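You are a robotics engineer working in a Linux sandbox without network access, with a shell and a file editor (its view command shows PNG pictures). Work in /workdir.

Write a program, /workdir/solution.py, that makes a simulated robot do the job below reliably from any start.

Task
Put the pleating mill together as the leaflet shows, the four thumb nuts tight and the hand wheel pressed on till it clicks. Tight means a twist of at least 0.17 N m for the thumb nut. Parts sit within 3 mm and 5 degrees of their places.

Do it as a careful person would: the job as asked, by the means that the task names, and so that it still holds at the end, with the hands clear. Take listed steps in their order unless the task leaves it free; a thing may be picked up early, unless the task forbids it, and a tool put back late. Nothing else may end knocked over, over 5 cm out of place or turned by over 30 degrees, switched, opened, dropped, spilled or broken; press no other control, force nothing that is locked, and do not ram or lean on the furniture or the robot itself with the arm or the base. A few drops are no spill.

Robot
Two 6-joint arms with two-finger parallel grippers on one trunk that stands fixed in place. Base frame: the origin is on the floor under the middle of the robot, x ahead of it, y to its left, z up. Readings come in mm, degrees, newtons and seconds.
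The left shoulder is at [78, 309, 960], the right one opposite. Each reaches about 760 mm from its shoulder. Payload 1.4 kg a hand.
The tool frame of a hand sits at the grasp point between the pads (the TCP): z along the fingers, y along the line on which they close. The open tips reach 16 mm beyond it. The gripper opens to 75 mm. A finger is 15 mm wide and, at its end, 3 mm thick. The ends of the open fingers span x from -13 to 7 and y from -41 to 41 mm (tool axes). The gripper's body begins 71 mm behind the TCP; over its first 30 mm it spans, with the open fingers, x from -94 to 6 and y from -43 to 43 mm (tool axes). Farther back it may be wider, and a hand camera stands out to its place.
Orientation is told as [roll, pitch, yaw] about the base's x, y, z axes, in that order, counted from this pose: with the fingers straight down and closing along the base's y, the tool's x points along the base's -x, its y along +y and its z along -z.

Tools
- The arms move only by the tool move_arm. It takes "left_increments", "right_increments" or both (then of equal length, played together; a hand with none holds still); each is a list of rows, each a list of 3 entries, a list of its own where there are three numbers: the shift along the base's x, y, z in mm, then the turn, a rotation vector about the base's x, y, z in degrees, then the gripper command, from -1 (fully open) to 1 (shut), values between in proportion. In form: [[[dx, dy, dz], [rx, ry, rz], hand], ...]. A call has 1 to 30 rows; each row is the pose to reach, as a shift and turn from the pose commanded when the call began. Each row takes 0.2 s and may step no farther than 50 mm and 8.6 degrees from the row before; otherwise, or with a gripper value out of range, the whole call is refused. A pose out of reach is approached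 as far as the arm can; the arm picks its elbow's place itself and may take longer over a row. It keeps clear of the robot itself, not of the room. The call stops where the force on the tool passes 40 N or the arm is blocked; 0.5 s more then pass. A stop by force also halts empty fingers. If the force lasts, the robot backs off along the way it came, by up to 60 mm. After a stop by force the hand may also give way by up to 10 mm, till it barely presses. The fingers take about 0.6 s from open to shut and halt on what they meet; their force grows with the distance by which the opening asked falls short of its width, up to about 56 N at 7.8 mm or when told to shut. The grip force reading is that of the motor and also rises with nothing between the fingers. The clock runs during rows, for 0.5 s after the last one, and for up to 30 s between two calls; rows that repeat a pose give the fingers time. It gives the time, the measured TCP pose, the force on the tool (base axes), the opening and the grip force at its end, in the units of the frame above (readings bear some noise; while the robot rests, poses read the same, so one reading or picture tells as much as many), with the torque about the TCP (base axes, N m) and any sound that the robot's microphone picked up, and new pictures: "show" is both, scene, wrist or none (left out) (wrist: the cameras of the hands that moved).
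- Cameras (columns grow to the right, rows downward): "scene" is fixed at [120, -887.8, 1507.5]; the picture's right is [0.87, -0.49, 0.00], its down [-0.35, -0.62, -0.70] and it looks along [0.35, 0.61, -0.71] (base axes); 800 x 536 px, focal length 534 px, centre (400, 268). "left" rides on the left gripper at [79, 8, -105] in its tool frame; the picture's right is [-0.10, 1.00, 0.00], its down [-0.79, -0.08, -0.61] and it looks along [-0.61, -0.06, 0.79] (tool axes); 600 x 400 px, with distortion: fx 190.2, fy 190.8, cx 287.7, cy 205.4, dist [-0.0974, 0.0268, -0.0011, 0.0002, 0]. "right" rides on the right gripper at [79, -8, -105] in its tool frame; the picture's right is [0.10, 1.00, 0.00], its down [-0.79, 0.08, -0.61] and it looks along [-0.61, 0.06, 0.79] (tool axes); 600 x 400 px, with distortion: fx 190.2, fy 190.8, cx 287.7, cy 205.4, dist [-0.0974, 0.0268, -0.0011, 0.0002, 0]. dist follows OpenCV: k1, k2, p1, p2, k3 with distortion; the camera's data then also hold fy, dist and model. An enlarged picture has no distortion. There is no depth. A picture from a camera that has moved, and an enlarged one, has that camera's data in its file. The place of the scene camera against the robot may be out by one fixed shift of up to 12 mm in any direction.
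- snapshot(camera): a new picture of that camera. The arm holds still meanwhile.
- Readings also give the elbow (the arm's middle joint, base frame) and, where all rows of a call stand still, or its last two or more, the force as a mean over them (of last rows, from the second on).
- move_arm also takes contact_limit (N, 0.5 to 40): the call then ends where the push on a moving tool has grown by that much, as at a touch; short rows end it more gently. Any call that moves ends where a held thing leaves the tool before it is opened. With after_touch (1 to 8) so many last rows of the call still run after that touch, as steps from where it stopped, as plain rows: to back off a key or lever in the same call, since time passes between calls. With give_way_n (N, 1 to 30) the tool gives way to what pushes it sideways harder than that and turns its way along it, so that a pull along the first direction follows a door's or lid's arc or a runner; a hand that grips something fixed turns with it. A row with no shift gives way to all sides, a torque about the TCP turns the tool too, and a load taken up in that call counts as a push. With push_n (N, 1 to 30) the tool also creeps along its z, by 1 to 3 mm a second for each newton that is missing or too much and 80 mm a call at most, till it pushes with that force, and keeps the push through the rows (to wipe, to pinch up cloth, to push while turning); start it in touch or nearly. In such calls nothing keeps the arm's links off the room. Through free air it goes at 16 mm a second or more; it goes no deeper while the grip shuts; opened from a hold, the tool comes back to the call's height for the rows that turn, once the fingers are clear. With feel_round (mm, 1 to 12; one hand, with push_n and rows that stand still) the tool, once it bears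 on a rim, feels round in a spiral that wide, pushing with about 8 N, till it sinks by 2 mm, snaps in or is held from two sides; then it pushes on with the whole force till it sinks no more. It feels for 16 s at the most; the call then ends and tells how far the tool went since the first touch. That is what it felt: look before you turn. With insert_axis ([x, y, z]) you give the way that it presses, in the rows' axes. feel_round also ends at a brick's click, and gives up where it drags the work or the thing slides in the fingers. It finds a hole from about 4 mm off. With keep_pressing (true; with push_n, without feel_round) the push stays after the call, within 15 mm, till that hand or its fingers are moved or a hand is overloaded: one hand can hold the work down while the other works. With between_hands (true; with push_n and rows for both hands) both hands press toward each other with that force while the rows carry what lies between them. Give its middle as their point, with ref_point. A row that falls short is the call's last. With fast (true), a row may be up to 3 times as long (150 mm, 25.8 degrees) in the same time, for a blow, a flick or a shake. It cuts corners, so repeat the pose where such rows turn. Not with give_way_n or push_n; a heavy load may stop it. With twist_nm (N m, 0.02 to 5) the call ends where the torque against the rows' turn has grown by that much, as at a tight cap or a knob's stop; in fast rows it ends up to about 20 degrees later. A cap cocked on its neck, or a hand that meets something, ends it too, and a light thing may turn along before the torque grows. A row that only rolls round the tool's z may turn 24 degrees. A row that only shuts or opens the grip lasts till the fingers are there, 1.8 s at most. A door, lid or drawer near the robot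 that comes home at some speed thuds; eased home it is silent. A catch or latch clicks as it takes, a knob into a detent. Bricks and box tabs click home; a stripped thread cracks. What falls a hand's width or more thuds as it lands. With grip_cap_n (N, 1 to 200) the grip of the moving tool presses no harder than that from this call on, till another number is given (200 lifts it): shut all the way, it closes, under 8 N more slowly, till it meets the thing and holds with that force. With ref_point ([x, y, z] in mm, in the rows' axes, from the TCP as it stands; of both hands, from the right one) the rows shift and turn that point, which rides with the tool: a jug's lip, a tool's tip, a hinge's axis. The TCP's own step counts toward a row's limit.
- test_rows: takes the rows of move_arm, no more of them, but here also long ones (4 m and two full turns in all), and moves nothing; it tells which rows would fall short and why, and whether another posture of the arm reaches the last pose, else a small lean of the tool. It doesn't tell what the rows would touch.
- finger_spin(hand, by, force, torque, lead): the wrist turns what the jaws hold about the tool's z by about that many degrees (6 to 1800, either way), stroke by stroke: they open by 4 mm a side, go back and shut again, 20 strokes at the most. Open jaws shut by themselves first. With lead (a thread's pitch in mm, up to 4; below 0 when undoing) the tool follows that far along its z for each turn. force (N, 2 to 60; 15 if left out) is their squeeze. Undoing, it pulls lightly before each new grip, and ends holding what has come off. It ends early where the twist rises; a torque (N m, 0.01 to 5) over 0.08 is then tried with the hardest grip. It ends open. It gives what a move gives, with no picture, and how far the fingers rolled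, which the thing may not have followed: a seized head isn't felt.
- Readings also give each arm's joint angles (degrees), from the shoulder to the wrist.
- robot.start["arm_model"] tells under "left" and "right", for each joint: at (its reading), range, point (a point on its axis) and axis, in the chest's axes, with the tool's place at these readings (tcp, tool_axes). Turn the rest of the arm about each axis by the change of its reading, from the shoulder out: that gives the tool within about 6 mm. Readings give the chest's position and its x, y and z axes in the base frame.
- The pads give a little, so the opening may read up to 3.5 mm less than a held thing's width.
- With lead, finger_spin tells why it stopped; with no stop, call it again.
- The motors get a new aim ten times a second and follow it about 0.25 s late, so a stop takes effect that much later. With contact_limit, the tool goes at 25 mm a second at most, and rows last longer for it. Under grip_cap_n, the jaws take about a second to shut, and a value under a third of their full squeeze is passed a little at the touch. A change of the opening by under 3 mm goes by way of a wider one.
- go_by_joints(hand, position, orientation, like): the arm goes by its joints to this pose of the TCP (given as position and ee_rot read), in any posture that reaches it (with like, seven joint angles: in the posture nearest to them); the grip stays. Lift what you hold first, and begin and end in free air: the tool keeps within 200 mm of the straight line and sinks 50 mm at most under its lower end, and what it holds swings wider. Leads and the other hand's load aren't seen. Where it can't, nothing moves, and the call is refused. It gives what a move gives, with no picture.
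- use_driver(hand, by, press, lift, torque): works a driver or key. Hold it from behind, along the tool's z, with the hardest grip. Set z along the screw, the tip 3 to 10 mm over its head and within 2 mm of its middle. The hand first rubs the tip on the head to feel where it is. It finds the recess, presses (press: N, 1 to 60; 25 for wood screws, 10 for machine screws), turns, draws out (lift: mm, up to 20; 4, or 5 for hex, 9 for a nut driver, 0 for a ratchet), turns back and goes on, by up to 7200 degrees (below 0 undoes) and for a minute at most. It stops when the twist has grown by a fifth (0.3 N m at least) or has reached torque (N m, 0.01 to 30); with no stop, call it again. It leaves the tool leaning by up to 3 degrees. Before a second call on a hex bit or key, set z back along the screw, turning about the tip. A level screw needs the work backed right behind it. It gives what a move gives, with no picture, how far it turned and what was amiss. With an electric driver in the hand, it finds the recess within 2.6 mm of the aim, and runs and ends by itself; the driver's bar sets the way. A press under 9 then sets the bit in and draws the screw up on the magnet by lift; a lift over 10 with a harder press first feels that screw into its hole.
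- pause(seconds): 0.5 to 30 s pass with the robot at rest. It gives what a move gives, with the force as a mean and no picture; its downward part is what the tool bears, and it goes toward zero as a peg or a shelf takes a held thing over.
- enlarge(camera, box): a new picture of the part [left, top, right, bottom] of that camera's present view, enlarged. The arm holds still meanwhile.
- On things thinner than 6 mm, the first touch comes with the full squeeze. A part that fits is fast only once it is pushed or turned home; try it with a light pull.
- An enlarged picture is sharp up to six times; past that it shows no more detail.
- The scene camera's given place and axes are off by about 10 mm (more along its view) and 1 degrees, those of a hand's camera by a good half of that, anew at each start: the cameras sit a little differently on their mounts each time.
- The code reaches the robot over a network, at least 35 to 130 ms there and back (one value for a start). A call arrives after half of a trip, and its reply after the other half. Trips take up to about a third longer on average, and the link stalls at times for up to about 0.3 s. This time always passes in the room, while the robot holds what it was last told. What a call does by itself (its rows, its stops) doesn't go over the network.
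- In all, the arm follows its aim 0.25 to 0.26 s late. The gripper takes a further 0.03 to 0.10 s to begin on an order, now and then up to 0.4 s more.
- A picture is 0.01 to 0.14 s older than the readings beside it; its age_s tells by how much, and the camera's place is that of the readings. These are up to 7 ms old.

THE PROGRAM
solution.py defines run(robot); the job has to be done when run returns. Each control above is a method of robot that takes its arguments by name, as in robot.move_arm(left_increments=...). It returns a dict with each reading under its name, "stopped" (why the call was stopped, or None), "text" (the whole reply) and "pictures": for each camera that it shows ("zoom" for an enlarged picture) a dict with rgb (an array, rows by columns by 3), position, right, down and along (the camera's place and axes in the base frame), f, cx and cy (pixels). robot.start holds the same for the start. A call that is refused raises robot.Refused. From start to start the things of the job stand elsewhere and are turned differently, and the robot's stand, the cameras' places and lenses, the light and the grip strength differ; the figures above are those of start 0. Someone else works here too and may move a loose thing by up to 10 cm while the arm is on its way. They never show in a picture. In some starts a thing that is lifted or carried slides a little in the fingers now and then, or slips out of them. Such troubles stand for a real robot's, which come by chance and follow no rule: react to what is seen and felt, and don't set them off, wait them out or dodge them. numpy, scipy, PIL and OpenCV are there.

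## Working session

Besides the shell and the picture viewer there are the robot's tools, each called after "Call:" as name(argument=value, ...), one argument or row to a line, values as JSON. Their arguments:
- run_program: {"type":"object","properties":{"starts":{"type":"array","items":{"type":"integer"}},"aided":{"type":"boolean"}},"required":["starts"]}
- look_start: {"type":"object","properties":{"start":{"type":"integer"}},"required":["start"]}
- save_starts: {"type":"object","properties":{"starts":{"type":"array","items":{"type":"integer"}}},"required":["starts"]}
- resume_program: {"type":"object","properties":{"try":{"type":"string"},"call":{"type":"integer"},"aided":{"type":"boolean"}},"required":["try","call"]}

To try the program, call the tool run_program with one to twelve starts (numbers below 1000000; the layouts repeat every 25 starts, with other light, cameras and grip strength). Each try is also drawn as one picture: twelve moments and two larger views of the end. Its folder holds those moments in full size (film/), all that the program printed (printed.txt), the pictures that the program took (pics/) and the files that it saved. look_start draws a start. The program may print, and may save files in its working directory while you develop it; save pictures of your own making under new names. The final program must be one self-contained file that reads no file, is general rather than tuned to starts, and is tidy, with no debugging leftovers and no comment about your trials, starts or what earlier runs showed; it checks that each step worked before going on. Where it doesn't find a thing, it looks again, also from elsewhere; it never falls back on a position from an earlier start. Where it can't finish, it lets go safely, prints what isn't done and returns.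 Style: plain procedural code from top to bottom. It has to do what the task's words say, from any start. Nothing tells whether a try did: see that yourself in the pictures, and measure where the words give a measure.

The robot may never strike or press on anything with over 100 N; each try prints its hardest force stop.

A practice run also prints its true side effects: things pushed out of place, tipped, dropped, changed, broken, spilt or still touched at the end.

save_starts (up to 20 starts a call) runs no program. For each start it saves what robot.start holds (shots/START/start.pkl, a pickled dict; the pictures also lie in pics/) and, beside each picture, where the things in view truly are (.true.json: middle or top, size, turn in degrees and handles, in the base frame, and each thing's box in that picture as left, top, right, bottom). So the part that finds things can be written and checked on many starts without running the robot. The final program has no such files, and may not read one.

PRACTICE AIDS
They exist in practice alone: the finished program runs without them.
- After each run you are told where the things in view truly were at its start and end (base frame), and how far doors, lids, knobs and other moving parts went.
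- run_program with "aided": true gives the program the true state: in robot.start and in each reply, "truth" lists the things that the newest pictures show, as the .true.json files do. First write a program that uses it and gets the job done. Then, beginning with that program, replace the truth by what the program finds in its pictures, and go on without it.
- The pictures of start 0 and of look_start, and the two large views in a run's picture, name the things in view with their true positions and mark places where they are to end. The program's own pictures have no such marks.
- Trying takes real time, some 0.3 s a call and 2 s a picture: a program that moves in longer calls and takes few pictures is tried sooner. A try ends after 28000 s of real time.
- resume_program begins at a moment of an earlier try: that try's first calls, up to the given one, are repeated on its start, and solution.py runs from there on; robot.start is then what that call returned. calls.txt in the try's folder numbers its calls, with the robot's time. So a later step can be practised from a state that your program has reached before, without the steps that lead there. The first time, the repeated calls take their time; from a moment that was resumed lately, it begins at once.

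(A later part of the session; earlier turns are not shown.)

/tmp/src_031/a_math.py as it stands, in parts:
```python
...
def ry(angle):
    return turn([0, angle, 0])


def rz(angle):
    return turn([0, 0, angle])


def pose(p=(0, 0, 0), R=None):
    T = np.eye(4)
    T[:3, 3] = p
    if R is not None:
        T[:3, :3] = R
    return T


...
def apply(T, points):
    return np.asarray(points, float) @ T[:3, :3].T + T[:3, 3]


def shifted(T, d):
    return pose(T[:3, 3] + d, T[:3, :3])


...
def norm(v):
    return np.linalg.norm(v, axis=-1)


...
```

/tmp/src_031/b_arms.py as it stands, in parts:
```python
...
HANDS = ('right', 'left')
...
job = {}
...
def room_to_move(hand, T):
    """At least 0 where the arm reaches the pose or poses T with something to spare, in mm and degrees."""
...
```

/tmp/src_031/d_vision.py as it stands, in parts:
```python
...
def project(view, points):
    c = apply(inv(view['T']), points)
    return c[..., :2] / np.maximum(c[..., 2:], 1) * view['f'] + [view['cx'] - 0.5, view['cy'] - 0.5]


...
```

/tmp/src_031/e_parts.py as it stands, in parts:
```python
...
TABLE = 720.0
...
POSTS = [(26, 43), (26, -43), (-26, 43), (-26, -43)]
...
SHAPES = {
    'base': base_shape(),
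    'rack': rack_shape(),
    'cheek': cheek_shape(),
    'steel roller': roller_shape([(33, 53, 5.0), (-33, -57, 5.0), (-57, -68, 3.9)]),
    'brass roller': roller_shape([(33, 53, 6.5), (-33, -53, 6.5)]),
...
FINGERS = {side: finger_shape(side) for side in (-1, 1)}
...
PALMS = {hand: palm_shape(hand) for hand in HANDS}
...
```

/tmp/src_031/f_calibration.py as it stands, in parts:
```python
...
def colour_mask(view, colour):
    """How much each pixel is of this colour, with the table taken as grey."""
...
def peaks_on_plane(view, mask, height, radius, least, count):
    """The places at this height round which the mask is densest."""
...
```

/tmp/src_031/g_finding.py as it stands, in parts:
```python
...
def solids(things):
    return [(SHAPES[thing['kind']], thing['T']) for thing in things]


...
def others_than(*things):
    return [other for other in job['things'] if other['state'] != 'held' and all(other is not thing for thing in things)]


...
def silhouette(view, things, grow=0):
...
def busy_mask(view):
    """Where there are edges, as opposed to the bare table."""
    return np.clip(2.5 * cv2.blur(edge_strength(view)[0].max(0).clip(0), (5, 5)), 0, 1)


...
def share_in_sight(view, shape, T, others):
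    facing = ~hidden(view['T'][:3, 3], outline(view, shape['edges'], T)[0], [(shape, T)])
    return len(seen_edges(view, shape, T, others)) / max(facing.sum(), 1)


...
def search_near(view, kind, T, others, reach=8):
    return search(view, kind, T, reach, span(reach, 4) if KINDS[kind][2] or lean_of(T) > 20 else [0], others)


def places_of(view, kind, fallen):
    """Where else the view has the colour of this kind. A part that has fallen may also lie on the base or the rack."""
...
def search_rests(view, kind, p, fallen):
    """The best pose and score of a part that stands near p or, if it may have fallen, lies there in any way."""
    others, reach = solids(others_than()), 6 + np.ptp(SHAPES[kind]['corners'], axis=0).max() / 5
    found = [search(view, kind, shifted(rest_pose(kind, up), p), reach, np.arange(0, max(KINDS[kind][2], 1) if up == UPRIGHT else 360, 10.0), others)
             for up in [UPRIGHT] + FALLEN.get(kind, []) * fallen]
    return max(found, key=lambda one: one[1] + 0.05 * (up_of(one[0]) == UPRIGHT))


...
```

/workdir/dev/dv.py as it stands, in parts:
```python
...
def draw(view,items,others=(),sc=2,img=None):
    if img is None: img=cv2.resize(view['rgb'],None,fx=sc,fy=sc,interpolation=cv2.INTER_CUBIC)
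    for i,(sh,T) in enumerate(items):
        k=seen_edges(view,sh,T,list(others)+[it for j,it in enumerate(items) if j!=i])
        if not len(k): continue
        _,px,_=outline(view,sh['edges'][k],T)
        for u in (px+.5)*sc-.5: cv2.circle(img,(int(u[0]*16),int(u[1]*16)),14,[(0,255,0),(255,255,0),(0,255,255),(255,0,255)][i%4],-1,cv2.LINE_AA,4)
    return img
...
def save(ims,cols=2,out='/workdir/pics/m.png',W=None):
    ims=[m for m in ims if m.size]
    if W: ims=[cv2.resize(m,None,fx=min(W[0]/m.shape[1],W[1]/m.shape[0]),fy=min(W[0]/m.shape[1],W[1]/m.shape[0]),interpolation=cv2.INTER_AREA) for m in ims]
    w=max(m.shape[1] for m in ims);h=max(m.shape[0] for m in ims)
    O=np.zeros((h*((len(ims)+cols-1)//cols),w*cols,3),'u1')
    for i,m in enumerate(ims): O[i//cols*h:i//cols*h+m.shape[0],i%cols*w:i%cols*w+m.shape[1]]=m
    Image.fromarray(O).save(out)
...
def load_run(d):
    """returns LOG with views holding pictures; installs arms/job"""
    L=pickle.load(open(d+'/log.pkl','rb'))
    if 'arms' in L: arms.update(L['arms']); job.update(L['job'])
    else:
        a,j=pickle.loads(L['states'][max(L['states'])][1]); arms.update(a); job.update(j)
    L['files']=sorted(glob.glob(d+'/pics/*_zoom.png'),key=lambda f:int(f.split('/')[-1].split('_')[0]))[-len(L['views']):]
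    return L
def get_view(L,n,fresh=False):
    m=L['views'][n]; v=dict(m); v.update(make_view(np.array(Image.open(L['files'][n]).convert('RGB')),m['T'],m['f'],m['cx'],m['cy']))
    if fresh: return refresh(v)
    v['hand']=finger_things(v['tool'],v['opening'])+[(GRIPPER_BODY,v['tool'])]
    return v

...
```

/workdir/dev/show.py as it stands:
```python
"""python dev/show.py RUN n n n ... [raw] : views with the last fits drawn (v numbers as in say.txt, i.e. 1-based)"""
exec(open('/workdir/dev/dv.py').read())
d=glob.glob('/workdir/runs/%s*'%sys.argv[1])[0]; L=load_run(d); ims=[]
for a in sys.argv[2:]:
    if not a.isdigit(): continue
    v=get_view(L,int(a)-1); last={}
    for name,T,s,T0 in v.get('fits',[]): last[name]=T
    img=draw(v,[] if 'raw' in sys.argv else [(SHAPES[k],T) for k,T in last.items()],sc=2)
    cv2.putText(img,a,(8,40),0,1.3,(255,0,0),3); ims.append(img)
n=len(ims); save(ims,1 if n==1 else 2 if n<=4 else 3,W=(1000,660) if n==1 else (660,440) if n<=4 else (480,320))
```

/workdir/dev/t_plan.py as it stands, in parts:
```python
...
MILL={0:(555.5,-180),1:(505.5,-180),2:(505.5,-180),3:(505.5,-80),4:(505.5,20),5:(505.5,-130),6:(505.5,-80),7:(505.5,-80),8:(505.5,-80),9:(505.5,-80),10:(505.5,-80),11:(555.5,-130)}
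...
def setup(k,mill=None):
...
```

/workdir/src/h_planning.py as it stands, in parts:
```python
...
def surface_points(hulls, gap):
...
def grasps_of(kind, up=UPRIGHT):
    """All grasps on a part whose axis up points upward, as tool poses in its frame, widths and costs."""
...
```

```bash
cd /workdir; cat > dev/t_traygap.py <<'E'
import sys; A=sys.argv[1:]; sys.argv=sys.argv[:1]
exec(open('dev/t_plan.py').read())
G,W,C=grasps_of('tray'); keep=W<5; G,C=G[keep],C[keep]
fin=surface_points(FINGERS[1]['hulls'],2.5)+[0,4.8,0]; pts=np.vstack([fin,fin*[1,-1,1],surface_points(PALMS['right']['hulls'],4)]); pts=pts[pts[:,2]<-10]
seat=pose([47.4,0,0])
for k in map(int,A):
    setup(k); print('layout',k,MILL[k])
    for pitch in (10,13,16,19,22,25):
        place=seat@pose([-25,0,0],ry(-pitch))@pose([25,0,0]); rows=[]
        for h in HANDS:
            room=np.minimum(room_to_move(h,job['mill']@place@G),room_to_move(h,job['mill']@shifted(place,[4,0,9])@G))
            for i in np.flatnonzero(room>5):
                P=apply(place@G[i],pts); P=P[(P[:,2]<130)&(P[:,0]<60)]
                gap=min([np.min(np.hypot(np.maximum(norm(P[:,:2]-p)-4,0),np.maximum(P[:,2]-102,0)),initial=30) for p in POSTS])
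                rows.append((gap,room[i],C[i],G[i][1,3],G[i][2,3],np.degrees(np.arcsin(G[i][1,2])),np.sign(G[i][1,0]),h=='left'))
        rows=np.array(rows)
        for lim,cmax in ((5,9),(25,9),(25,7)):
            r=rows[(rows[:,1]>lim)&(rows[:,2]<cmax)] if len(rows) else rows
            if len(r): print(' pitch',pitch,'room>',lim,'c<',cmax,'gap %.1f room %.0f cost %.1f y %.0f z %.0f side %.0f x %.0f left %d'%tuple(r[r[:,0].argmax()]))
E
python dev/t_traygap.py 0 11 1 4
```

```text
Traceback (most recent call last):
  File "/workdir/dev/t_traygap.py", line 3, in <module>
    G,W,C=grasps_of('tray'); keep=W<5; G,C=G[keep],C[keep]
          ~~~~~~~~~^^^^^^^^
  File "/workdir/src/h_planning.py", line 190, in grasps_of
    points, rows = hand_points('right', width + 3.5), np.flatnonzero((widths == width) & np.isfinite(costs))
                   ~~~~~~~~~~~^^^^^^^^^^^^^^^^^^^^^^
  File "/workdir/src/h_planning.py", line 22, in hand_points
    if 'skin' not in arms[hand]:
                     ~~~~^^^^^^
KeyError: 'right'
```

```bash
cd /workdir; sed -i 's/^G,W,C=/setup(0); G,W,C=/' dev/t_traygap.py; python dev/t_traygap.py 0 11 1 4
```

```text
layout 0 (555.5, -180)
 pitch 10 room> 5 c< 9 gap 5.3 room 5 cost 7.5 y 10 z 31 side 28 x -1 left 0
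 pitch 13 room> 5 c< 9 gap 2.2 room 18 cost 8.0 y -1 z 32 side 24 x -1 left 0
 pitch 16 room> 5 c< 9 gap 1.2 room 35 cost 7.6 y 10 z 31 side 32 x -1 left 0
 pitch 16 room> 25 c< 9 gap 1.2 room 35 cost 7.6 y 10 z 31 side 32 x -1 left 0
 pitch 16 room> 25 c< 7 gap 0.4 room 34 cost 6.3 y 4 z 29 side 28 x -1 left 0
 pitch 19 room> 5 c< 9 gap 1.0 room 6 cost 7.6 y -10 z 31 side -32 x 1 left 0
 pitch 19 room> 25 c< 9 gap 1.0 room 49 cost 7.6 y 10 z 31 side 32 x -1 left 0
 pitch 19 room> 25 c< 7 gap 0.5 room 49 cost 6.1 y 10 z 28 side 32 x -1 left 0
 pitch 22 room> 5 c< 9 gap 1.7 room 63 cost 7.6 y 10 z 31 side 32 x -1 left 0
 pitch 22 room> 25 c< 9 gap 1.7 room 63 cost 7.6 y 10 z 31 side 32 x -1 left 0
 pitch 22 room> 25 c< 7 gap 0.9 room 62 cost 6.1 y 10 z 28 side 32 x -1 left 0
 pitch 25 room> 5 c< 9 gap 3.5 room 70 cost 8.0 y -5 z 32 side 20 x -1 left 0
 pitch 25 room> 25 c< 9 gap 3.5 room 70 cost 8.0 y -5 z 32 side 20 x -1 left 0
 pitch 25 room> 25 c< 7 gap 3.2 room 68 cost 6.3 y 4 z 29 side 28 x -1 left 0
layout 11 (555.5, -130)
 pitch 10 room> 5 c< 9 gap 0.0 room 8 cost 4.3 y 6 z 20 side 48 x -1 left 0
 pitch 13 room> 5 c< 9 gap 2.2 room 10 cost 8.0 y -1 z 32 side 24 x -1 left 0
 pitch 16 room> 5 c< 9 gap 1.2 room 29 cost 7.6 y 10 z 31 side 32 x -1 left 0
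 pitch 16 room> 25 c< 9 gap 1.2 room 29 cost 7.6 y 10 z 31 side 32 x -1 left 0
 pitch 16 room> 25 c< 7 gap 0.4 room 26 cost 6.3 y 4 z 29 side 28 x -1 left 0
 pitch 19 room> 5 c< 9 gap 1.0 room 42 cost 7.6 y 10 z 31 side 32 x -1 left 0
 pitch 19 room> 25 c< 9 gap 1.0 room 42 cost 7.6 y 10 z 31 side 32 x -1 left 0
 pitch 19 room> 25 c< 7 gap 0.5 room 42 cost 6.1 y 10 z 28 side 32 x -1 left 0
 pitch 22 room> 5 c< 9 gap 1.7 room 56 cost 7.6 y 10 z 31 side 32 x -1 left 0
 pitch 22 room> 25 c< 9 gap 1.7 room 56 cost 7.6 y 10 z 31 side 32 x -1 left 0
 pitch 22 room> 25 c< 7 gap 0.9 room 55 cost 6.1 y 10 z 28 side 32 x -1 left 0
 pitch 25 room> 5 c< 9 gap 3.5 room 63 cost 8.0 y -5 z 32 side 20 x -1 left 0
 pitch 25 room> 25 c< 9 gap 3.5 room 63 cost 8.0 y -5 z 32 side 20 x -1 left 0
 pitch 25 room> 25 c< 7 gap 3.2 room 67 cost 6.3 y 4 z 29 side 28 x -1 left 0
layout 1 (505.5, -180)
 pitch 10 room> 5 c< 9 gap 5.3 room 9 cost 7.5 y -10 z 31 side -28 x 1 left 0
 pitch 10 room> 25 c< 9 gap 5.3 room 54 cost 7.5 y 10 z 31 side 28 x -1 left 0
 pitch 10 room> 25 c< 7 gap 4.3 room 54 cost 6.4 y 10 z 29 side 28 x -1 left 0
 pitch 13 room> 5 c< 9 gap 2.3 room 10 cost 8.0 y 1 z 32 side -24 x 1 left 0
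 pitch 13 room> 25 c< 9 gap 2.2 room 68 cost 8.0 y -1 z 32 side 24 x -1 left 0
 pitch 13 room> 25 c< 7 gap 1.5 room 67 cost 6.3 y -1 z 29 side 24 x -1 left 0
 pitch 16 room> 5 c< 9 gap 1.2 room 69 cost 7.6 y 10 z 31 side 32 x -1 left 0
 pitch 16 room> 25 c< 9 gap 1.2 room 69 cost 7.6 y 10 z 31 side 32 x -1 left 0
 pitch 16 room> 25 c< 7 gap 0.4 room 70 cost 6.3 y 4 z 29 side 28 x -1 left 0
 pitch 19 room> 5 c< 9 gap 1.0 room 69 cost 7.6 y 10 z 31 side 32 x -1 left 0
 pitch 19 room> 25 c< 9 gap 1.0 room 69 cost 7.6 y 10 z 31 side 32 x -1 left 0
 pitch 19 room> 25 c< 7 gap 0.5 room 69 cost 6.1 y 10 z 28 side 32 x -1 left 0
 pitch 22 room> 5 c< 9 gap 1.7 room 69 cost 7.6 y 10 z 31 side 32 x -1 left 0
 pitch 22 room> 25 c< 9 gap 1.7 room 69 cost 7.6 y 10 z 31 side 32 x -1 left 0
 pitch 22 room> 25 c< 7 gap 0.9 room 69 cost 6.1 y 10 z 28 side 32 x -1 left 0
 pitch 25 room> 5 c< 9 gap 3.5 room 72 cost 8.0 y -5 z 32 side 20 x -1 left 0
 pitch 25 room> 25 c< 9 gap 3.5 room 72 cost 8.0 y -5 z 32 side 20 x -1 left 0
 pitch 25 room> 25 c< 7 gap 3.2 room 70 cost 6.3 y 4 z 29 side 28 x -1 left 0
layout 4 (505.5, 20)
 pitch 10 room> 5 c< 9 gap 5.3 room 11 cost 7.5 y -10 z 31 side -28 x 1 left 1
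 pitch 10 room> 25 c< 9 gap 0.0 room 29 cost 4.3 y 6 z 20 side 48 x -1 left 0
 pitch 10 room> 25 c< 7 gap 0.0 room 29 cost 4.3 y 6 z 20 side 48 x -1 left 0
 pitch 13 room> 5 c< 9 gap 2.3 room 21 cost 8.0 y 1 z 32 side -24 x 1 left 1
 pitch 13 room> 25 c< 9 gap 0.9 room 26 cost 7.3 y -4 z 31 side -28 x 1 left 1
 pitch 13 room> 25 c< 7 gap 0.7 room 26 cost 6.3 y -4 z 29 side -28 x 1 left 1
 pitch 16 room> 5 c< 9 gap 1.2 room 25 cost 7.6 y 10 z 31 side 32 x -1 left 0
 pitch 16 room> 25 c< 9 gap 1.2 room 25 cost 7.6 y 10 z 31 side 32 x -1 left 0
 pitch 16 room> 25 c< 7 gap 0.4 room 38 cost 6.3 y -4 z 29 side -28 x 1 left 1
 pitch 19 room> 5 c< 9 gap 1.0 room 55 cost 7.6 y -10 z 31 side -32 x 1 left 1
 pitch 19 room> 25 c< 9 gap 1.0 room 55 cost 7.6 y -10 z 31 side -32 x 1 left 1
 pitch 19 room> 25 c< 7 gap 0.5 room 37 cost 6.1 y 10 z 28 side 32 x -1 left 0
 pitch 22 room> 5 c< 9 gap 1.7 room 49 cost 7.6 y 10 z 31 side 32 x -1 left 0
 pitch 22 room> 25 c< 9 gap 1.7 room 49 cost 7.6 y 10 z 31 side 32 x -1 left 0
 pitch 22 room> 25 c< 7 gap 0.9 room 48 cost 6.1 y 10 z 28 side 32 x -1 left 0
 pitch 25 room> 5 c< 9 gap 3.5 room 45 cost 8.0 y -5 z 32 side 20 x -1 left 0
 pitch 25 room> 25 c< 9 gap 3.5 room 45 cost 8.0 y -5 z 32 side 20 x -1 left 0
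 pitch 25 room> 25 c< 7 gap 3.2 room 55 cost 6.3 y 4 z 29 side 28 x -1 left 0
```

```bash
cd /workdir; for s in 111 86; do sed -n '/lifted/,/SITS/p' runs/033_start$s/say.txt | cut -c1-150 | head -36; done
```

```text
 149 c85 v40 lifted [-1.06 -0.3  27.95]
 149 c86 v41 held 4 [ 0.3  -0.16  0.07 -0.64  0.3  -0.05] 0.54
 160 c91 v43 held 0 [ 0.02  0.01 -0.14  0.    0.03 -0.03] 0.58
 160 c91 v43 mill [4.83 1.87 0.5  0.01 0.28 0.07] 0.72 [ 0.   -0.01  0.01] 0.72 481
 163 c92 v43   down [-2.1   0.07  0.01] 2.24
 163 c94 v45 held 0 [-0.01 -0.01 -0.04  0.03  0.02 -0.02] 0.59
 163 c94 v45 mill [ 1.   -1.48 -0.05 -0.11 -0.07 -0.23] 0.73 [ 0.03 -0.02  0.04] 0.73 455
 163 c94 v45 line up [-3.11  1.57  0.73 -0.14  0.22  0.09] 3.57
 166 c95 v45   down [0.99 0.89 0.46] 1.43
 168 c96 v45   down [-1.19 -1.61 -2.14] 2.05
 170 c97 v45   down [ 0.26 -0.2  -0.87] 0.38
 176 c101 v47 held 0 [0.05 0.06 0.63 0.11 0.02 0.05] 0.54
 176 c101 v47 mill [-1.54  2.17 -1.03  0.22  0.23  0.24] 0.73 [ 0.02 -0.01  0.03] 0.72 441
 176 c101 v47 lay 1.50 [ 0.59 -1.46  3.04] [1.9, -0.3, 2.0]
 180 c104 v49 held 0 [-0.02  0.05  0.12  0.08 -0.18  0.05] 0.54
 180 c104 v49 mill [-0.73  1.14 -0.32 -0.05  0.08  0.11] 0.72 [ 0.02 -0.01  0.03] 0.71 464
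 180 c104 v49 lay 2.50 [ 0.47 -1.28  2.99] [5.1, 1.8, 1.6]
 183 c107 v51 held 0 [-0.05  0.04 -0.    0.06 -0.26  0.05] 0.58
 183 c107 v51 mill [-1.33  0.36 -0.45  0.07  0.24 -0.02] 0.74 [ 0.02 -0.01  0.03] 0.73 463
 183 c107 v51 lay 3.20 [ 0.37 -0.96  3.15] [2.8, 0.1, 2.9]
 184 c109 v52 peek [26.21 -1.69  4.58]
 187 c112 v53 peek [32.62 -1.8   4.93]
 188 c113 v53 opened [ 4.31 -0.56  5.6 ]
 191 c117 v55 mill [ 1.16 -1.98  1.75  0.03 -0.4  -0.07] 0.74 [ 0.07 -0.   -0.08] 0.73 594
 191 c117 v55 SITS tray [ 2.9  -2.71  4.31  0.41  2.3  -1.5 ] 0.42 179
 151 c86 v40 lifted [-2.85 -0.6  25.28]
 151 c87 v41 held 4 [ 0.26  0.04 -0.18 -0.63  0.98 -0.18] 0.49
 162 c92 v43 held 0 [-0.12  0.06  0.05  0.01 -0.2  -0.09] 0.53
 162 c92 v43 mill [ 3.67  2.56  0.22 -0.21  0.38  0.12] 0.70 [ 0.02 -0.03  0.01] 0.72 475
 165 c93 v43   down [-2.57 -0.31 -1.67] 2.80
 165 c95 v45 held 0 [-0.11 -0.01  0.16 -0.06 -0.05 -0.04] 0.53
 165 c95 v45 mill [ 0.54 -2.33 -0.3   0.02 -0.03 -0.17] 0.71 [0.01 0.01 0.03] 0.71 454
 165 c95 v45 line up [-3.47  1.97 -0.48 -0.15  0.21 -0.02] 3.86
 168 c96 v45   down [1.01 0.27 1.52] 1.20
 170 c97 v45   down [-0.04 -0.3  -1.08] 0.35
 177 c101 v47 held 0 [-0.02  0.03  0.12  0.09 -0.04 -0.04] 0.54
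 177 c101 v47 mill [-0.92  2.07 -0.18  0.04  0.22  0.25] 0.71 [ 0.05 -0.03  0.09] 0.71 408
 177 c101 v47 lay 1.50 [ 3.73  1.2  -0.22] [3.9, 1.3, 0.3]
 180 c104 v49 held 0 [-0.06  0.03 -0.03 -0.03 -0.08 -0.04] 0.53
 180 c104 v49 mill [-1.05  1.53 -0.65  0.03  0.12  0.07] 0.70 [ 0.03 -0.01  0.02] 0.71 431
 180 c104 v49 lay 2.50 [ 2.27  1.42 -0.22] [5.8, 0.1, 0.9]
 183 c107 v51 held 0 [-0.01 -0.02  0.07 -0.02  0.02  0.  ] 0.55
 183 c107 v51 mill [-1.42  0.05 -0.51 -0.04  0.22  0.  ] 0.71 [ 0.04 -0.01  0.05] 0.72 438
 183 c107 v51 lay 3.20 [ 1.7   1.66 -0.04] [5.7, 1.1, 0.9]
 185 c109 v52 peek [29.64  1.9   0.78]
 187 c112 v53 peek [34.18 -0.71  3.2 ]
 189 c113 v53 opened [ 2.39 -0.01  3.31]
 192 c117 v55 mill [ 1.99 -1.45  2.73  0.08 -0.56 -0.07] 0.69 [ 0.07 -0.04  0.1 ] 0.68 585
 192 c117 v55 SITS tray [ 6.93  0.82  2.47  0.   -6.56 -1.04] 0.65 182
```

```bash
cd /workdir; cat dev/dv.py | head -60; grep -h 'cheek' runs/033_start{61,86,111}/say.txt | cut -c1-140; python dev/show.py 033_start100 58 60 62 66
```

```text
import sys, pickle, glob, time
import numpy as np
np.set_printoptions(precision=2,suppress=True,linewidth=200)
for f in sorted(glob.glob('/workdir/src/[a-y]_*.py')): exec(compile(open(f).read(),f,'exec'))
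from PIL import Image
def picview(p,T=None):
    if T is None:
        R=np.c_[p['right'],p['down'],p['along']]; u,_,v=np.linalg.svd(R); T=pose(p['position'],u@v)
    return make_view(p['rgb'],T,p['f'],p['cx'],p['cy'])
def draw(view,items,others=(),sc=2,img=None):
    if img is None: img=cv2.resize(view['rgb'],None,fx=sc,fy=sc,interpolation=cv2.INTER_CUBIC)
    for i,(sh,T) in enumerate(items):
        k=seen_edges(view,sh,T,list(others)+[it for j,it in enumerate(items) if j!=i])
        if not len(k): continue
        _,px,_=outline(view,sh['edges'][k],T)
        for u in (px+.5)*sc-.5: cv2.circle(img,(int(u[0]*16),int(u[1]*16)),14,[(0,255,0),(255,255,0),(0,255,255),(255,0,255)][i%4],-1,cv2.LINE_AA,4)
    return img
def crop(img,view,sh,T,sc=2,m=15):
    u=(project(view,apply(T,sh['corners']))+.5)*sc
    a=np.maximum(u.min(0)-m,0).astype(int); b=(u.max(0)+m).astype(int); return img[a[1]:max(b[1],a[1]+2),a[0]:max(b[0],a[0]+2)]
def save(ims,cols=2,out='/workdir/pics/m.png',W=None):
    ims=[m for m in ims if m.size]
    if W: ims=[cv2.resize(m,None,fx=min(W[0]/m.shape[1],W[1]/m.shape[0]),fy=min(W[0]/m.shape[1],W[1]/m.shape[0]),interpolation=cv2.INTER_AREA) for m in ims]
    w=max(m.shape[1] for m in ims);h=max(m.shape[0] for m in ims)
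    O=np.zeros((h*((len(ims)+cols-1)//cols),w*cols,3),'u1')
    for i,m in enumerate(ims): O[i//cols*h:i//cols*h+m.shape[0],i%cols*w:i%cols*w+m.shape[1]]=m
    Image.fromarray(O).save(out)
def fit_geo(build,G,names,obs,iters=5,reach=(4,3,2.5,2,2),spread=(20,20,20,10,10,10),verbose=True):
    """obs: list of [view,T,others]"""
    G=dict(G)
    for it in range(iters):
        rc=reach[min(it,len(reach)-1)]
        sh=build(G); dsh=[build({**G,n:G[n]+1e-3}) for n in names]
        A=np.eye(len(names))*1.0; b=np.zeros(len(names)); ss=[]
        for o in obs:
            v,T,others=o
            T,s,n=fit_shape([v],sh,T,np.array(spread,float),others,reaches=(rc,rc,rc)); o[1]=T; ss.append(s)
            k=seen_edges(v,sh,T,others)
            if len(k)<10: continue
            P,px,nr=outline(v,sh['edges'][k],T); gap,w=find_edges(v,px,nr,rc); w=w/(1+(gap/(.35*rc))**2)**2
            J=pixel_rates(v,P,nr,T)
            D=np.array([np.sum((outline(v,d['edges'][k],T)[1]-px)*nr,1)/1e-3 if len(d['edges'])==len(sh['edges']) else 0*gap for d in dsh]).T
            H=J.T@(J*w[:,None])+np.diag(1/np.square(spread)); Pm=lambda X: X-J@np.linalg.solve(H,J.T@(X*(w[:,None] if X.ndim>1 else w)))
            D2=Pm(D); A+=D2.T@(D2*w[:,None]); b+=D2.T@(w*gap)
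        d=np.linalg.solve(A,b)*1.3
        for n,x in zip(names,d): G[n]+=x
        if verbose and (it==iters-1): print('share %.3f'%np.mean(ss),{n:round(float(G[n]),2) for n in names})
    return G
def load_run(d):
    """returns LOG with views holding pictures; installs arms/job"""
    L=pickle.load(open(d+'/log.pkl','rb'))
    if 'arms' in L: arms.update(L['arms']); job.update(L['job'])
    else:
        a,j=pickle.loads(L['states'][max(L['states'])][1]); arms.update(a); job.update(j)
    L['files']=sorted(glob.glob(d+'/pics/*_zoom.png'),key=lambda f:int(f.split('/')[-1].split('_')[0]))[-len(L['views']):]
    return L
def get_view(L,n,fresh=False):
    m=L['views'][n]; v=dict(m); v.update(make_view(np.array(Image.open(L['files'][n]).convert('RGB')),m['T'],m['f'],m['cx'],m['cy']))
    if fresh: return refresh(v)
    v['hand']=finger_things(v['tool'],v['opening'])+[(GRIPPER_BODY,v['tool'])]
  94 c49 v21 candidate cheek [559.07  30.33 719.47] 0.56
  94 c50 v22 confirm cheek [559.63  30.31 718.64] (0, 0, 1) 73.79 0.48 [0.52 1.   0.92]
  94 c50 v22 candidate cheek [708.05 175.58 719.49] 0.48
  94 c51 v23 confirm cheek [708.15 175.28 719.01] (0, 0, 1) 111.55 0.37 [0.39 1.   0.95]
  88 c50 v22 candidate cheek [560.13  29.74 719.56] 0.54
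  88 c51 v23 confirm cheek [560.64  29.64 718.88] (0, 0, 1) 73.64 0.48 [0.53 1.   0.92]
  88 c51 v23 candidate cheek [709.48 174.36 719.62] 0.50
  88 c52 v24 confirm cheek [709.7  174.3  718.93] (0, 0, 1) 111.35 0.39 [0.41 1.   0.95]
  90 c50 v22 candidate cheek [560.71  29.16 719.47] 0.52
  90 c51 v23 confirm cheek [561.29  28.96 718.84] (0, 0, 1) 73.73 0.44 [0.48 1.   0.92]
  90 c51 v23 candidate cheek [709.96 173.91 719.58] 0.50
  90 c52 v24 confirm cheek [710.07 173.71 718.96] (0, 0, 1) 111.50 0.40 [0.42 1.   0.95]
```

View /workdir/pics/m.png

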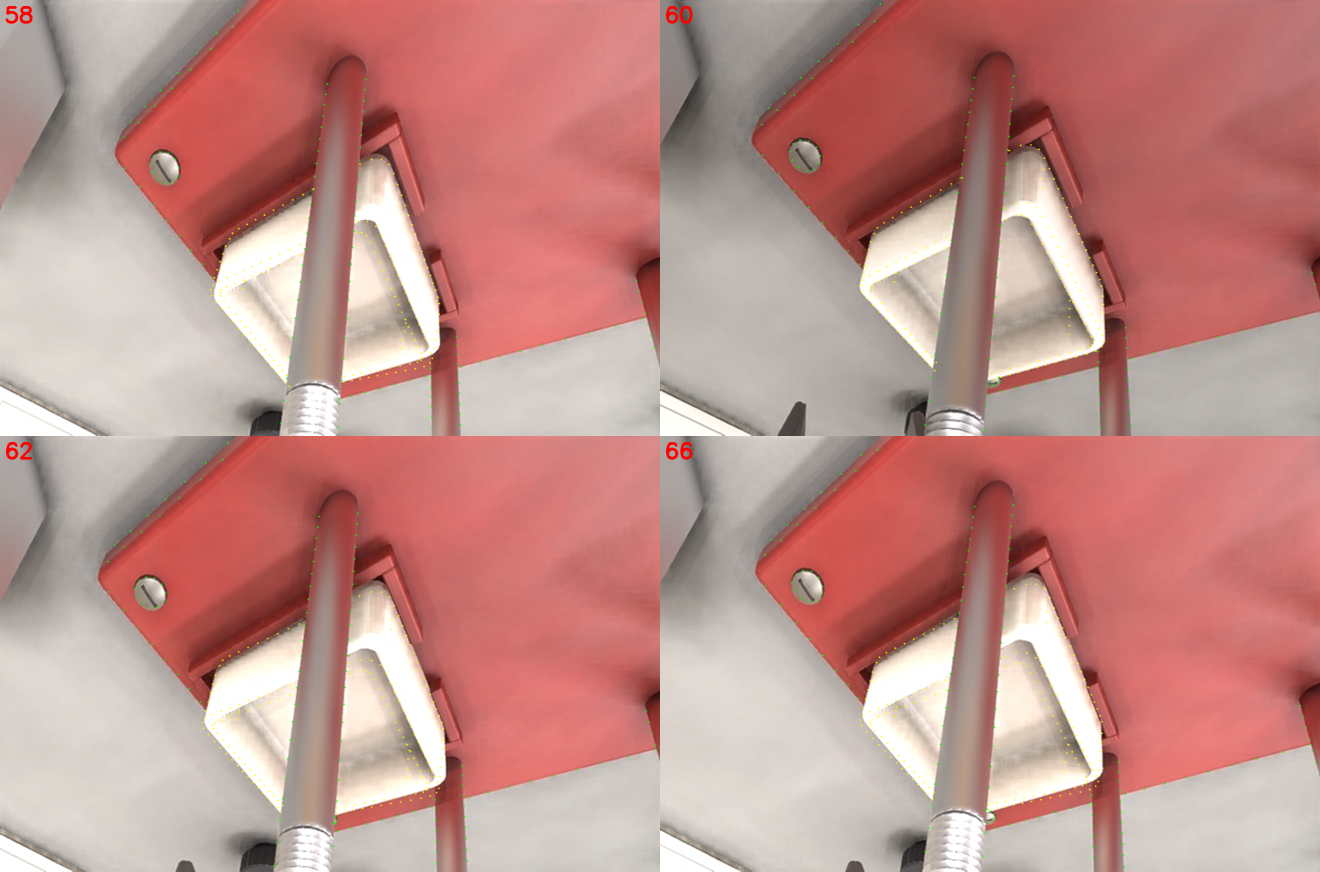

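```bash
cd /workdir; cat > /tmp/a.py <<'E'
exec(open('/workdir/dev/dv.py').read())
def say(*a): pass
L=load_run('runs/033_start136'); ims=[]
T=pose([709.5,174.5,720],rz(111.5))
for n in range(12,95):
    m=L['views'][n]
    v=get_view(L,n)
    if v['f']>700: continue
    s=share_in_sight(v,SHAPES['cheek'],T,[])
    if s>0.5:
        job['things']=v['things']
        P=places_of(v,'cheek',False)
        T2,sc=search_near(v,'cheek',T,solids(others_than()))
        print(n+1,v['by'],'sight %.2f'%s,'score %.2f'%sc,np.array(job['why']),'nearest place',min([norm(p[:2]-T[:2,3]) for p in P],default=0).round() if P else None,len(P))
        if len(ims)<2: ims+= [draw(v,[]), cv2.resize(np.dstack([255*colour_mask(v,'grey')*busy_mask(v)]*3).astype('u1'),None,fx=2,fy=2)]
save(ims,2,W=(700,470))
E
python /tmp/a.py
```

```text
16 right sight 1.00 score 0.44 [0.53 1.   0.84] nearest place 98.0 7
40 left sight 1.00 score 0.39 [0.53 1.   0.74] nearest place 67.0 6
42 left sight 1.00 score 0.36 [0.54 1.   0.67] nearest place 35.0 2
48 left sight 1.00 score 0.41 [0.51 1.   0.81] nearest place 87.0 3
50 right sight 1.00 score 0.45 [0.53 1.   0.84] nearest place 91.0 4
69 left sight 1.00 score 0.38 [0.51 1.   0.75] nearest place 74.0 5
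71 left sight 1.00 score 0.37 [0.56 1.   0.66] nearest place 36.0 3
88 left sight 1.00 score 0.40 [0.49 1.   0.82] nearest place 89.0 4
```

View /workdir/pics/m.png

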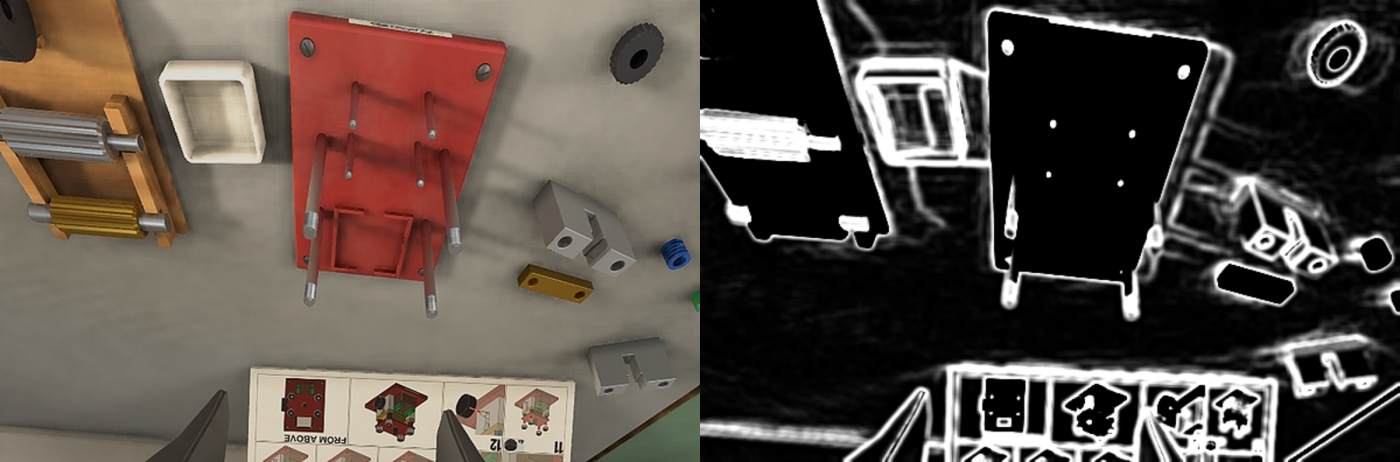

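```bash
cd /workdir; cat > /tmp/a.py <<'E'
exec(open('/workdir/dev/dv.py').read())
def say(*a): pass
L=load_run('runs/033_start136'); ims=[]
for n in (22,40,42):
    v=get_view(L,n-1); job['things']=v['things']
    mask = colour_mask(v,'grey') * ~silhouette(v, v['hand'] + solids(others_than()), 4)*busy_mask(v)
    im=cv2.resize(np.dstack([255*mask]*3).astype('u1'),None,fx=2,fy=2)
    t=time.time(); P=places_of(v,'cheek',False); S=[search_rests(v,'cheek',p,False)[1] for p in P]; print(n,np.array(P)[:,:2].round().tolist(),np.array(S),time.time()-t)
    for p in peaks_on_plane(v, mask, TABLE + 35, 35, 0.12, 30): cv2.circle(im,tuple((project(v,p)*2).astype(int)),8,(255,0,0),-1)
    ims+= [draw(v,[]), im]
save(ims,2,W=(600,400))
E
python /tmp/a.py
```

```text
Traceback (most recent call last):
  File "/tmp/a.py", line 8, in <module>
    t=time.time(); P=places_of(v,'cheek',False); S=[search_rests(v,'cheek',p,False)[1] for p in P]; print(n,np.array(P)[:,:2].round().tolist(),np.array(S),time.time()-t)
                                                                                                            ~~~~~~~~~~~^^^^^^
IndexError: too many indices for array: array is 1-dimensional, but 2 were indexed
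```

View /workdir/pics/m.png

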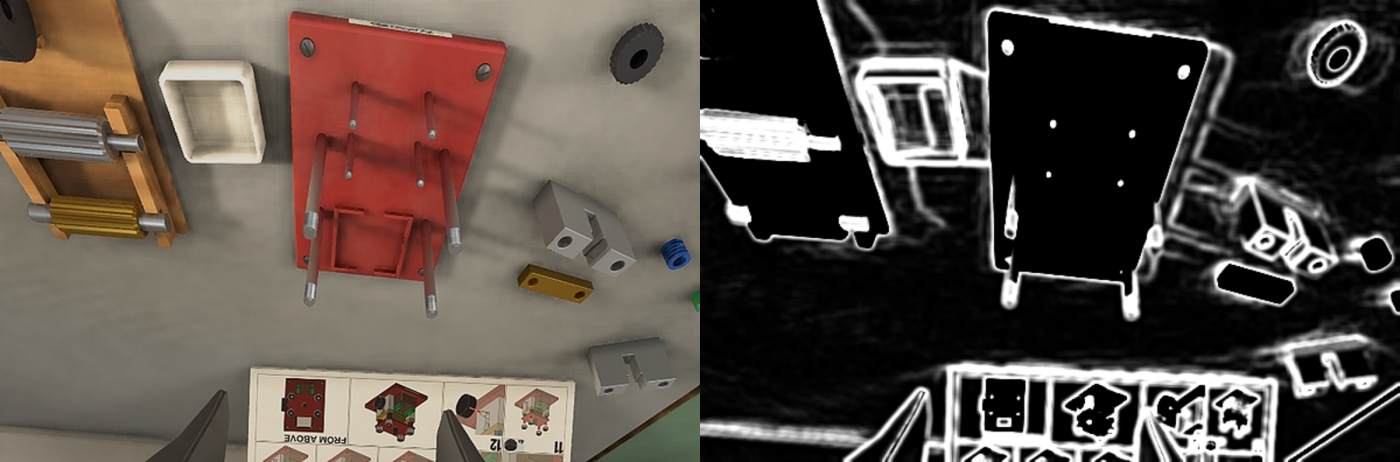

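```bash
cd /workdir && wc -l src/*.py && cat src/z_run.py
```

```text
    84 src/a_math.py
   219 src/b_arms.py
    72 src/c_shapes.py
   179 src/d_vision.py
   190 src/e_parts.py
   197 src/f_calibration.py
   192 src/g_finding.py
   431 src/h_planning.py
   463 src/i_handling.py
   134 src/j_fastening.py
   126 src/z_run.py
  2287 total
# ---------------------------------------------------------------- the job

STEPS = ([('cheek', (0, y, 0)) for y in (43, -43)] + [('steel roller', (0, 0, 24)), ('brass roller', (0, 0, 49.8)), ('feed block', (-44, 0, 0))]
         + [('side guide', (-44, y, 36)) for y in (23, -23)] + [('tray', (47.4, 0, 0))] + [('pressure bar', (0, y, 58)) for y in (43, -43)]
         + [('spring', (x, y, 70)) for x, y in POSTS] + [('top plate', (0, 0, 90))] + [('thumb nut', (x, y, 94.4)) for x, y in POSTS]
         + [('hand wheel', (0, -66, 23.7))])
MILL_SURVEY = [(420, -110, 15), (450, -200, 20), (420, -20, 20), (470, -110, 25), (380, -160, 8), (450, -300, 20)]


def look_at_fingers(hand):
    lens = arms[hand]['lens']
    return enlarged(hand, np.array([-0.62, -0.29, 0.62, 0.54]) * lens['f'] + [lens['cx'], lens['cy']] * 2)


def find_mill():
    """Looks for the base from one place after another, and takes the first good sight of it as the start of the calibration."""
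    for x, y, tilt in MILL_SURVEY:
        move('right', [pose([x, y, 990], tool_turn(8, tilt))], opening=FULL_OPENING)
        wait(0.5)
        view = look_wide('right')
        T, share = find_base(view, red_places(view), span(42, 6))
        say('base', share, T is not None and (T[:3, 3], turn_of(T)))  # dev
        if share > 0.45 and abs(T[2, 3] - BASE_TOP) < 30 and lean_of(T) < 12:
            job['mill'] = pose([T[0, 3], T[1, 3], BASE_TOP], rz(yaw_of(T)))
            note_sighting(view, T)
            return True
    return False


def get_ready():
    """Finds how the cameras sit, where the mill stands, how the arms err and where the parts lie. Gives what was not found."""
    job.update(sightings=[], things=[])
    for hand, T in (('left', pose([330, 400, 960], tool_turn(10, 5))), ('right', pose([420, -110, 990], tool_turn(8, 15)))):
        views = [look_at_fingers(hand)]
        move(hand, [T], opening=22)
        error, share = fit_camera_mount(views + [look_at_fingers(hand)])
        say('mount', hand, error, share)  # dev
        arms[hand]['mount error'] = arms[hand]['errors'][10:16] = error
    if not find_mill() or not calibrate_arm('right', 5):
        return ['base']
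    park('right')
    if not calibrate_arm('left', 5):
        return ['base']
    arms['left']['parked'] = False
    job['things'] = [{'kind': 'base', 'T': job['mill'], 'state': 'fixed'}]
    say('mill', job['mill'][:3, 3], yaw_of(job['mill']), arms['right']['errors'], arms['left']['errors'], job['misses'].std(0))  # dev
    survey(False)
    survey(True)
    job['table'] = table_map()
    return missing_kinds()


def find_again():
    """Looks for parts that are not where they were; what stood on the rack may have gone with it."""
    if any(kind in ON_RACK for kind in missing_kinds()):
        job['things'] = [thing for thing in job['things'] if thing['kind'] != 'rack']
    survey(True, job.pop('last seen'))


def mount(plan, seat):
    """Puts the part that was picked up by this plan into its seat."""
    hand, thing, back = plan['hand'], plan['thing'], inv(plan['same'])
    thing.update(seat=seat, place=plan['place'], opening=plan['openings'][1], grip=thing['grip'] @ back, planned=thing['planned'] @ back)
    if thing['kind'] == 'thumb nut':
        return put_nut_on(hand, seat, plan['same'] @ plan['grasp'])
    if thing['kind'] == 'hand wheel':
        return press_wheel_on(hand, seat)
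    return seat_tray(hand, plan['place']) if thing['kind'] == 'tray' else insert(hand, plan['place'])


def do_step(kind, seat):
    """Gets one part into its seat, by way of other places where need be, and anew after each mishap."""
    placed = len(things_of(kind, 'placed'))
    for attempt in range(14):
        if 'last seen' in job:
            find_again()
        if not things_of(kind, 'loose') or len(things_of(kind, 'placed')) > placed:
            return False
        plan = plan_step(kind, seat)
        if plan is None or plan['cost'] > 30 + attempt:
            if rake(kind):
                continue
        if plan is None:
            return False
        hand, thing = plan['hand'], plan['thing']
        say('PLAN', kind, hand, 'place' in plan, plan['cost'], plan['width'], plan['grasp'][:3, 3], [(T[:3, 3], round(tilt_of(T)), round(room_to_move(hand, T))) for T in plan['tools']], np.array(plan['openings']))  # dev
        if not pick(plan):
            thing['shunned'] = thing.get('shunned', []) + [plan['tools'][0]]
        elif 'place' not in plan:
            put_down(hand, plan['tools'][1] @ inv(plan['grasp']), plan['openings'][1])
        elif mount(plan, seat):
            return True
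        if arms[hand]['held'] is not None:
            say('ASIDE')  # dev
            set_aside(hand)
    return False


def assemble():
    """Goes through the leaflet's steps in their order, and stops at one that fails."""
    while job['done'] < len(STEPS):
        kind, p = STEPS[job['done']]
        mark(kind)  # dev
        if job['done'] >= STOP: return  # dev
        if not do_step(kind, pose(p)):
            return
        job['done'] += 1


def run(robot):
    start_arms(robot)
    job['done'] = 0
    try:
        missing = get_ready()
        if missing:
            print('Not found:', ', '.join(missing))
        if 'base' not in missing:
            assemble()
            for hand in HANDS:
                park(hand)
    except robot.Refused as refusal:
        print('A call was refused:', refusal)
    if job['done'] < len(STEPS):
        print('Not done:', ', '.join(kind for kind, _ in STEPS[job['done']:]))
    else:
        print('The mill is put together: the nuts are tight and the wheel has clicked on.')
```

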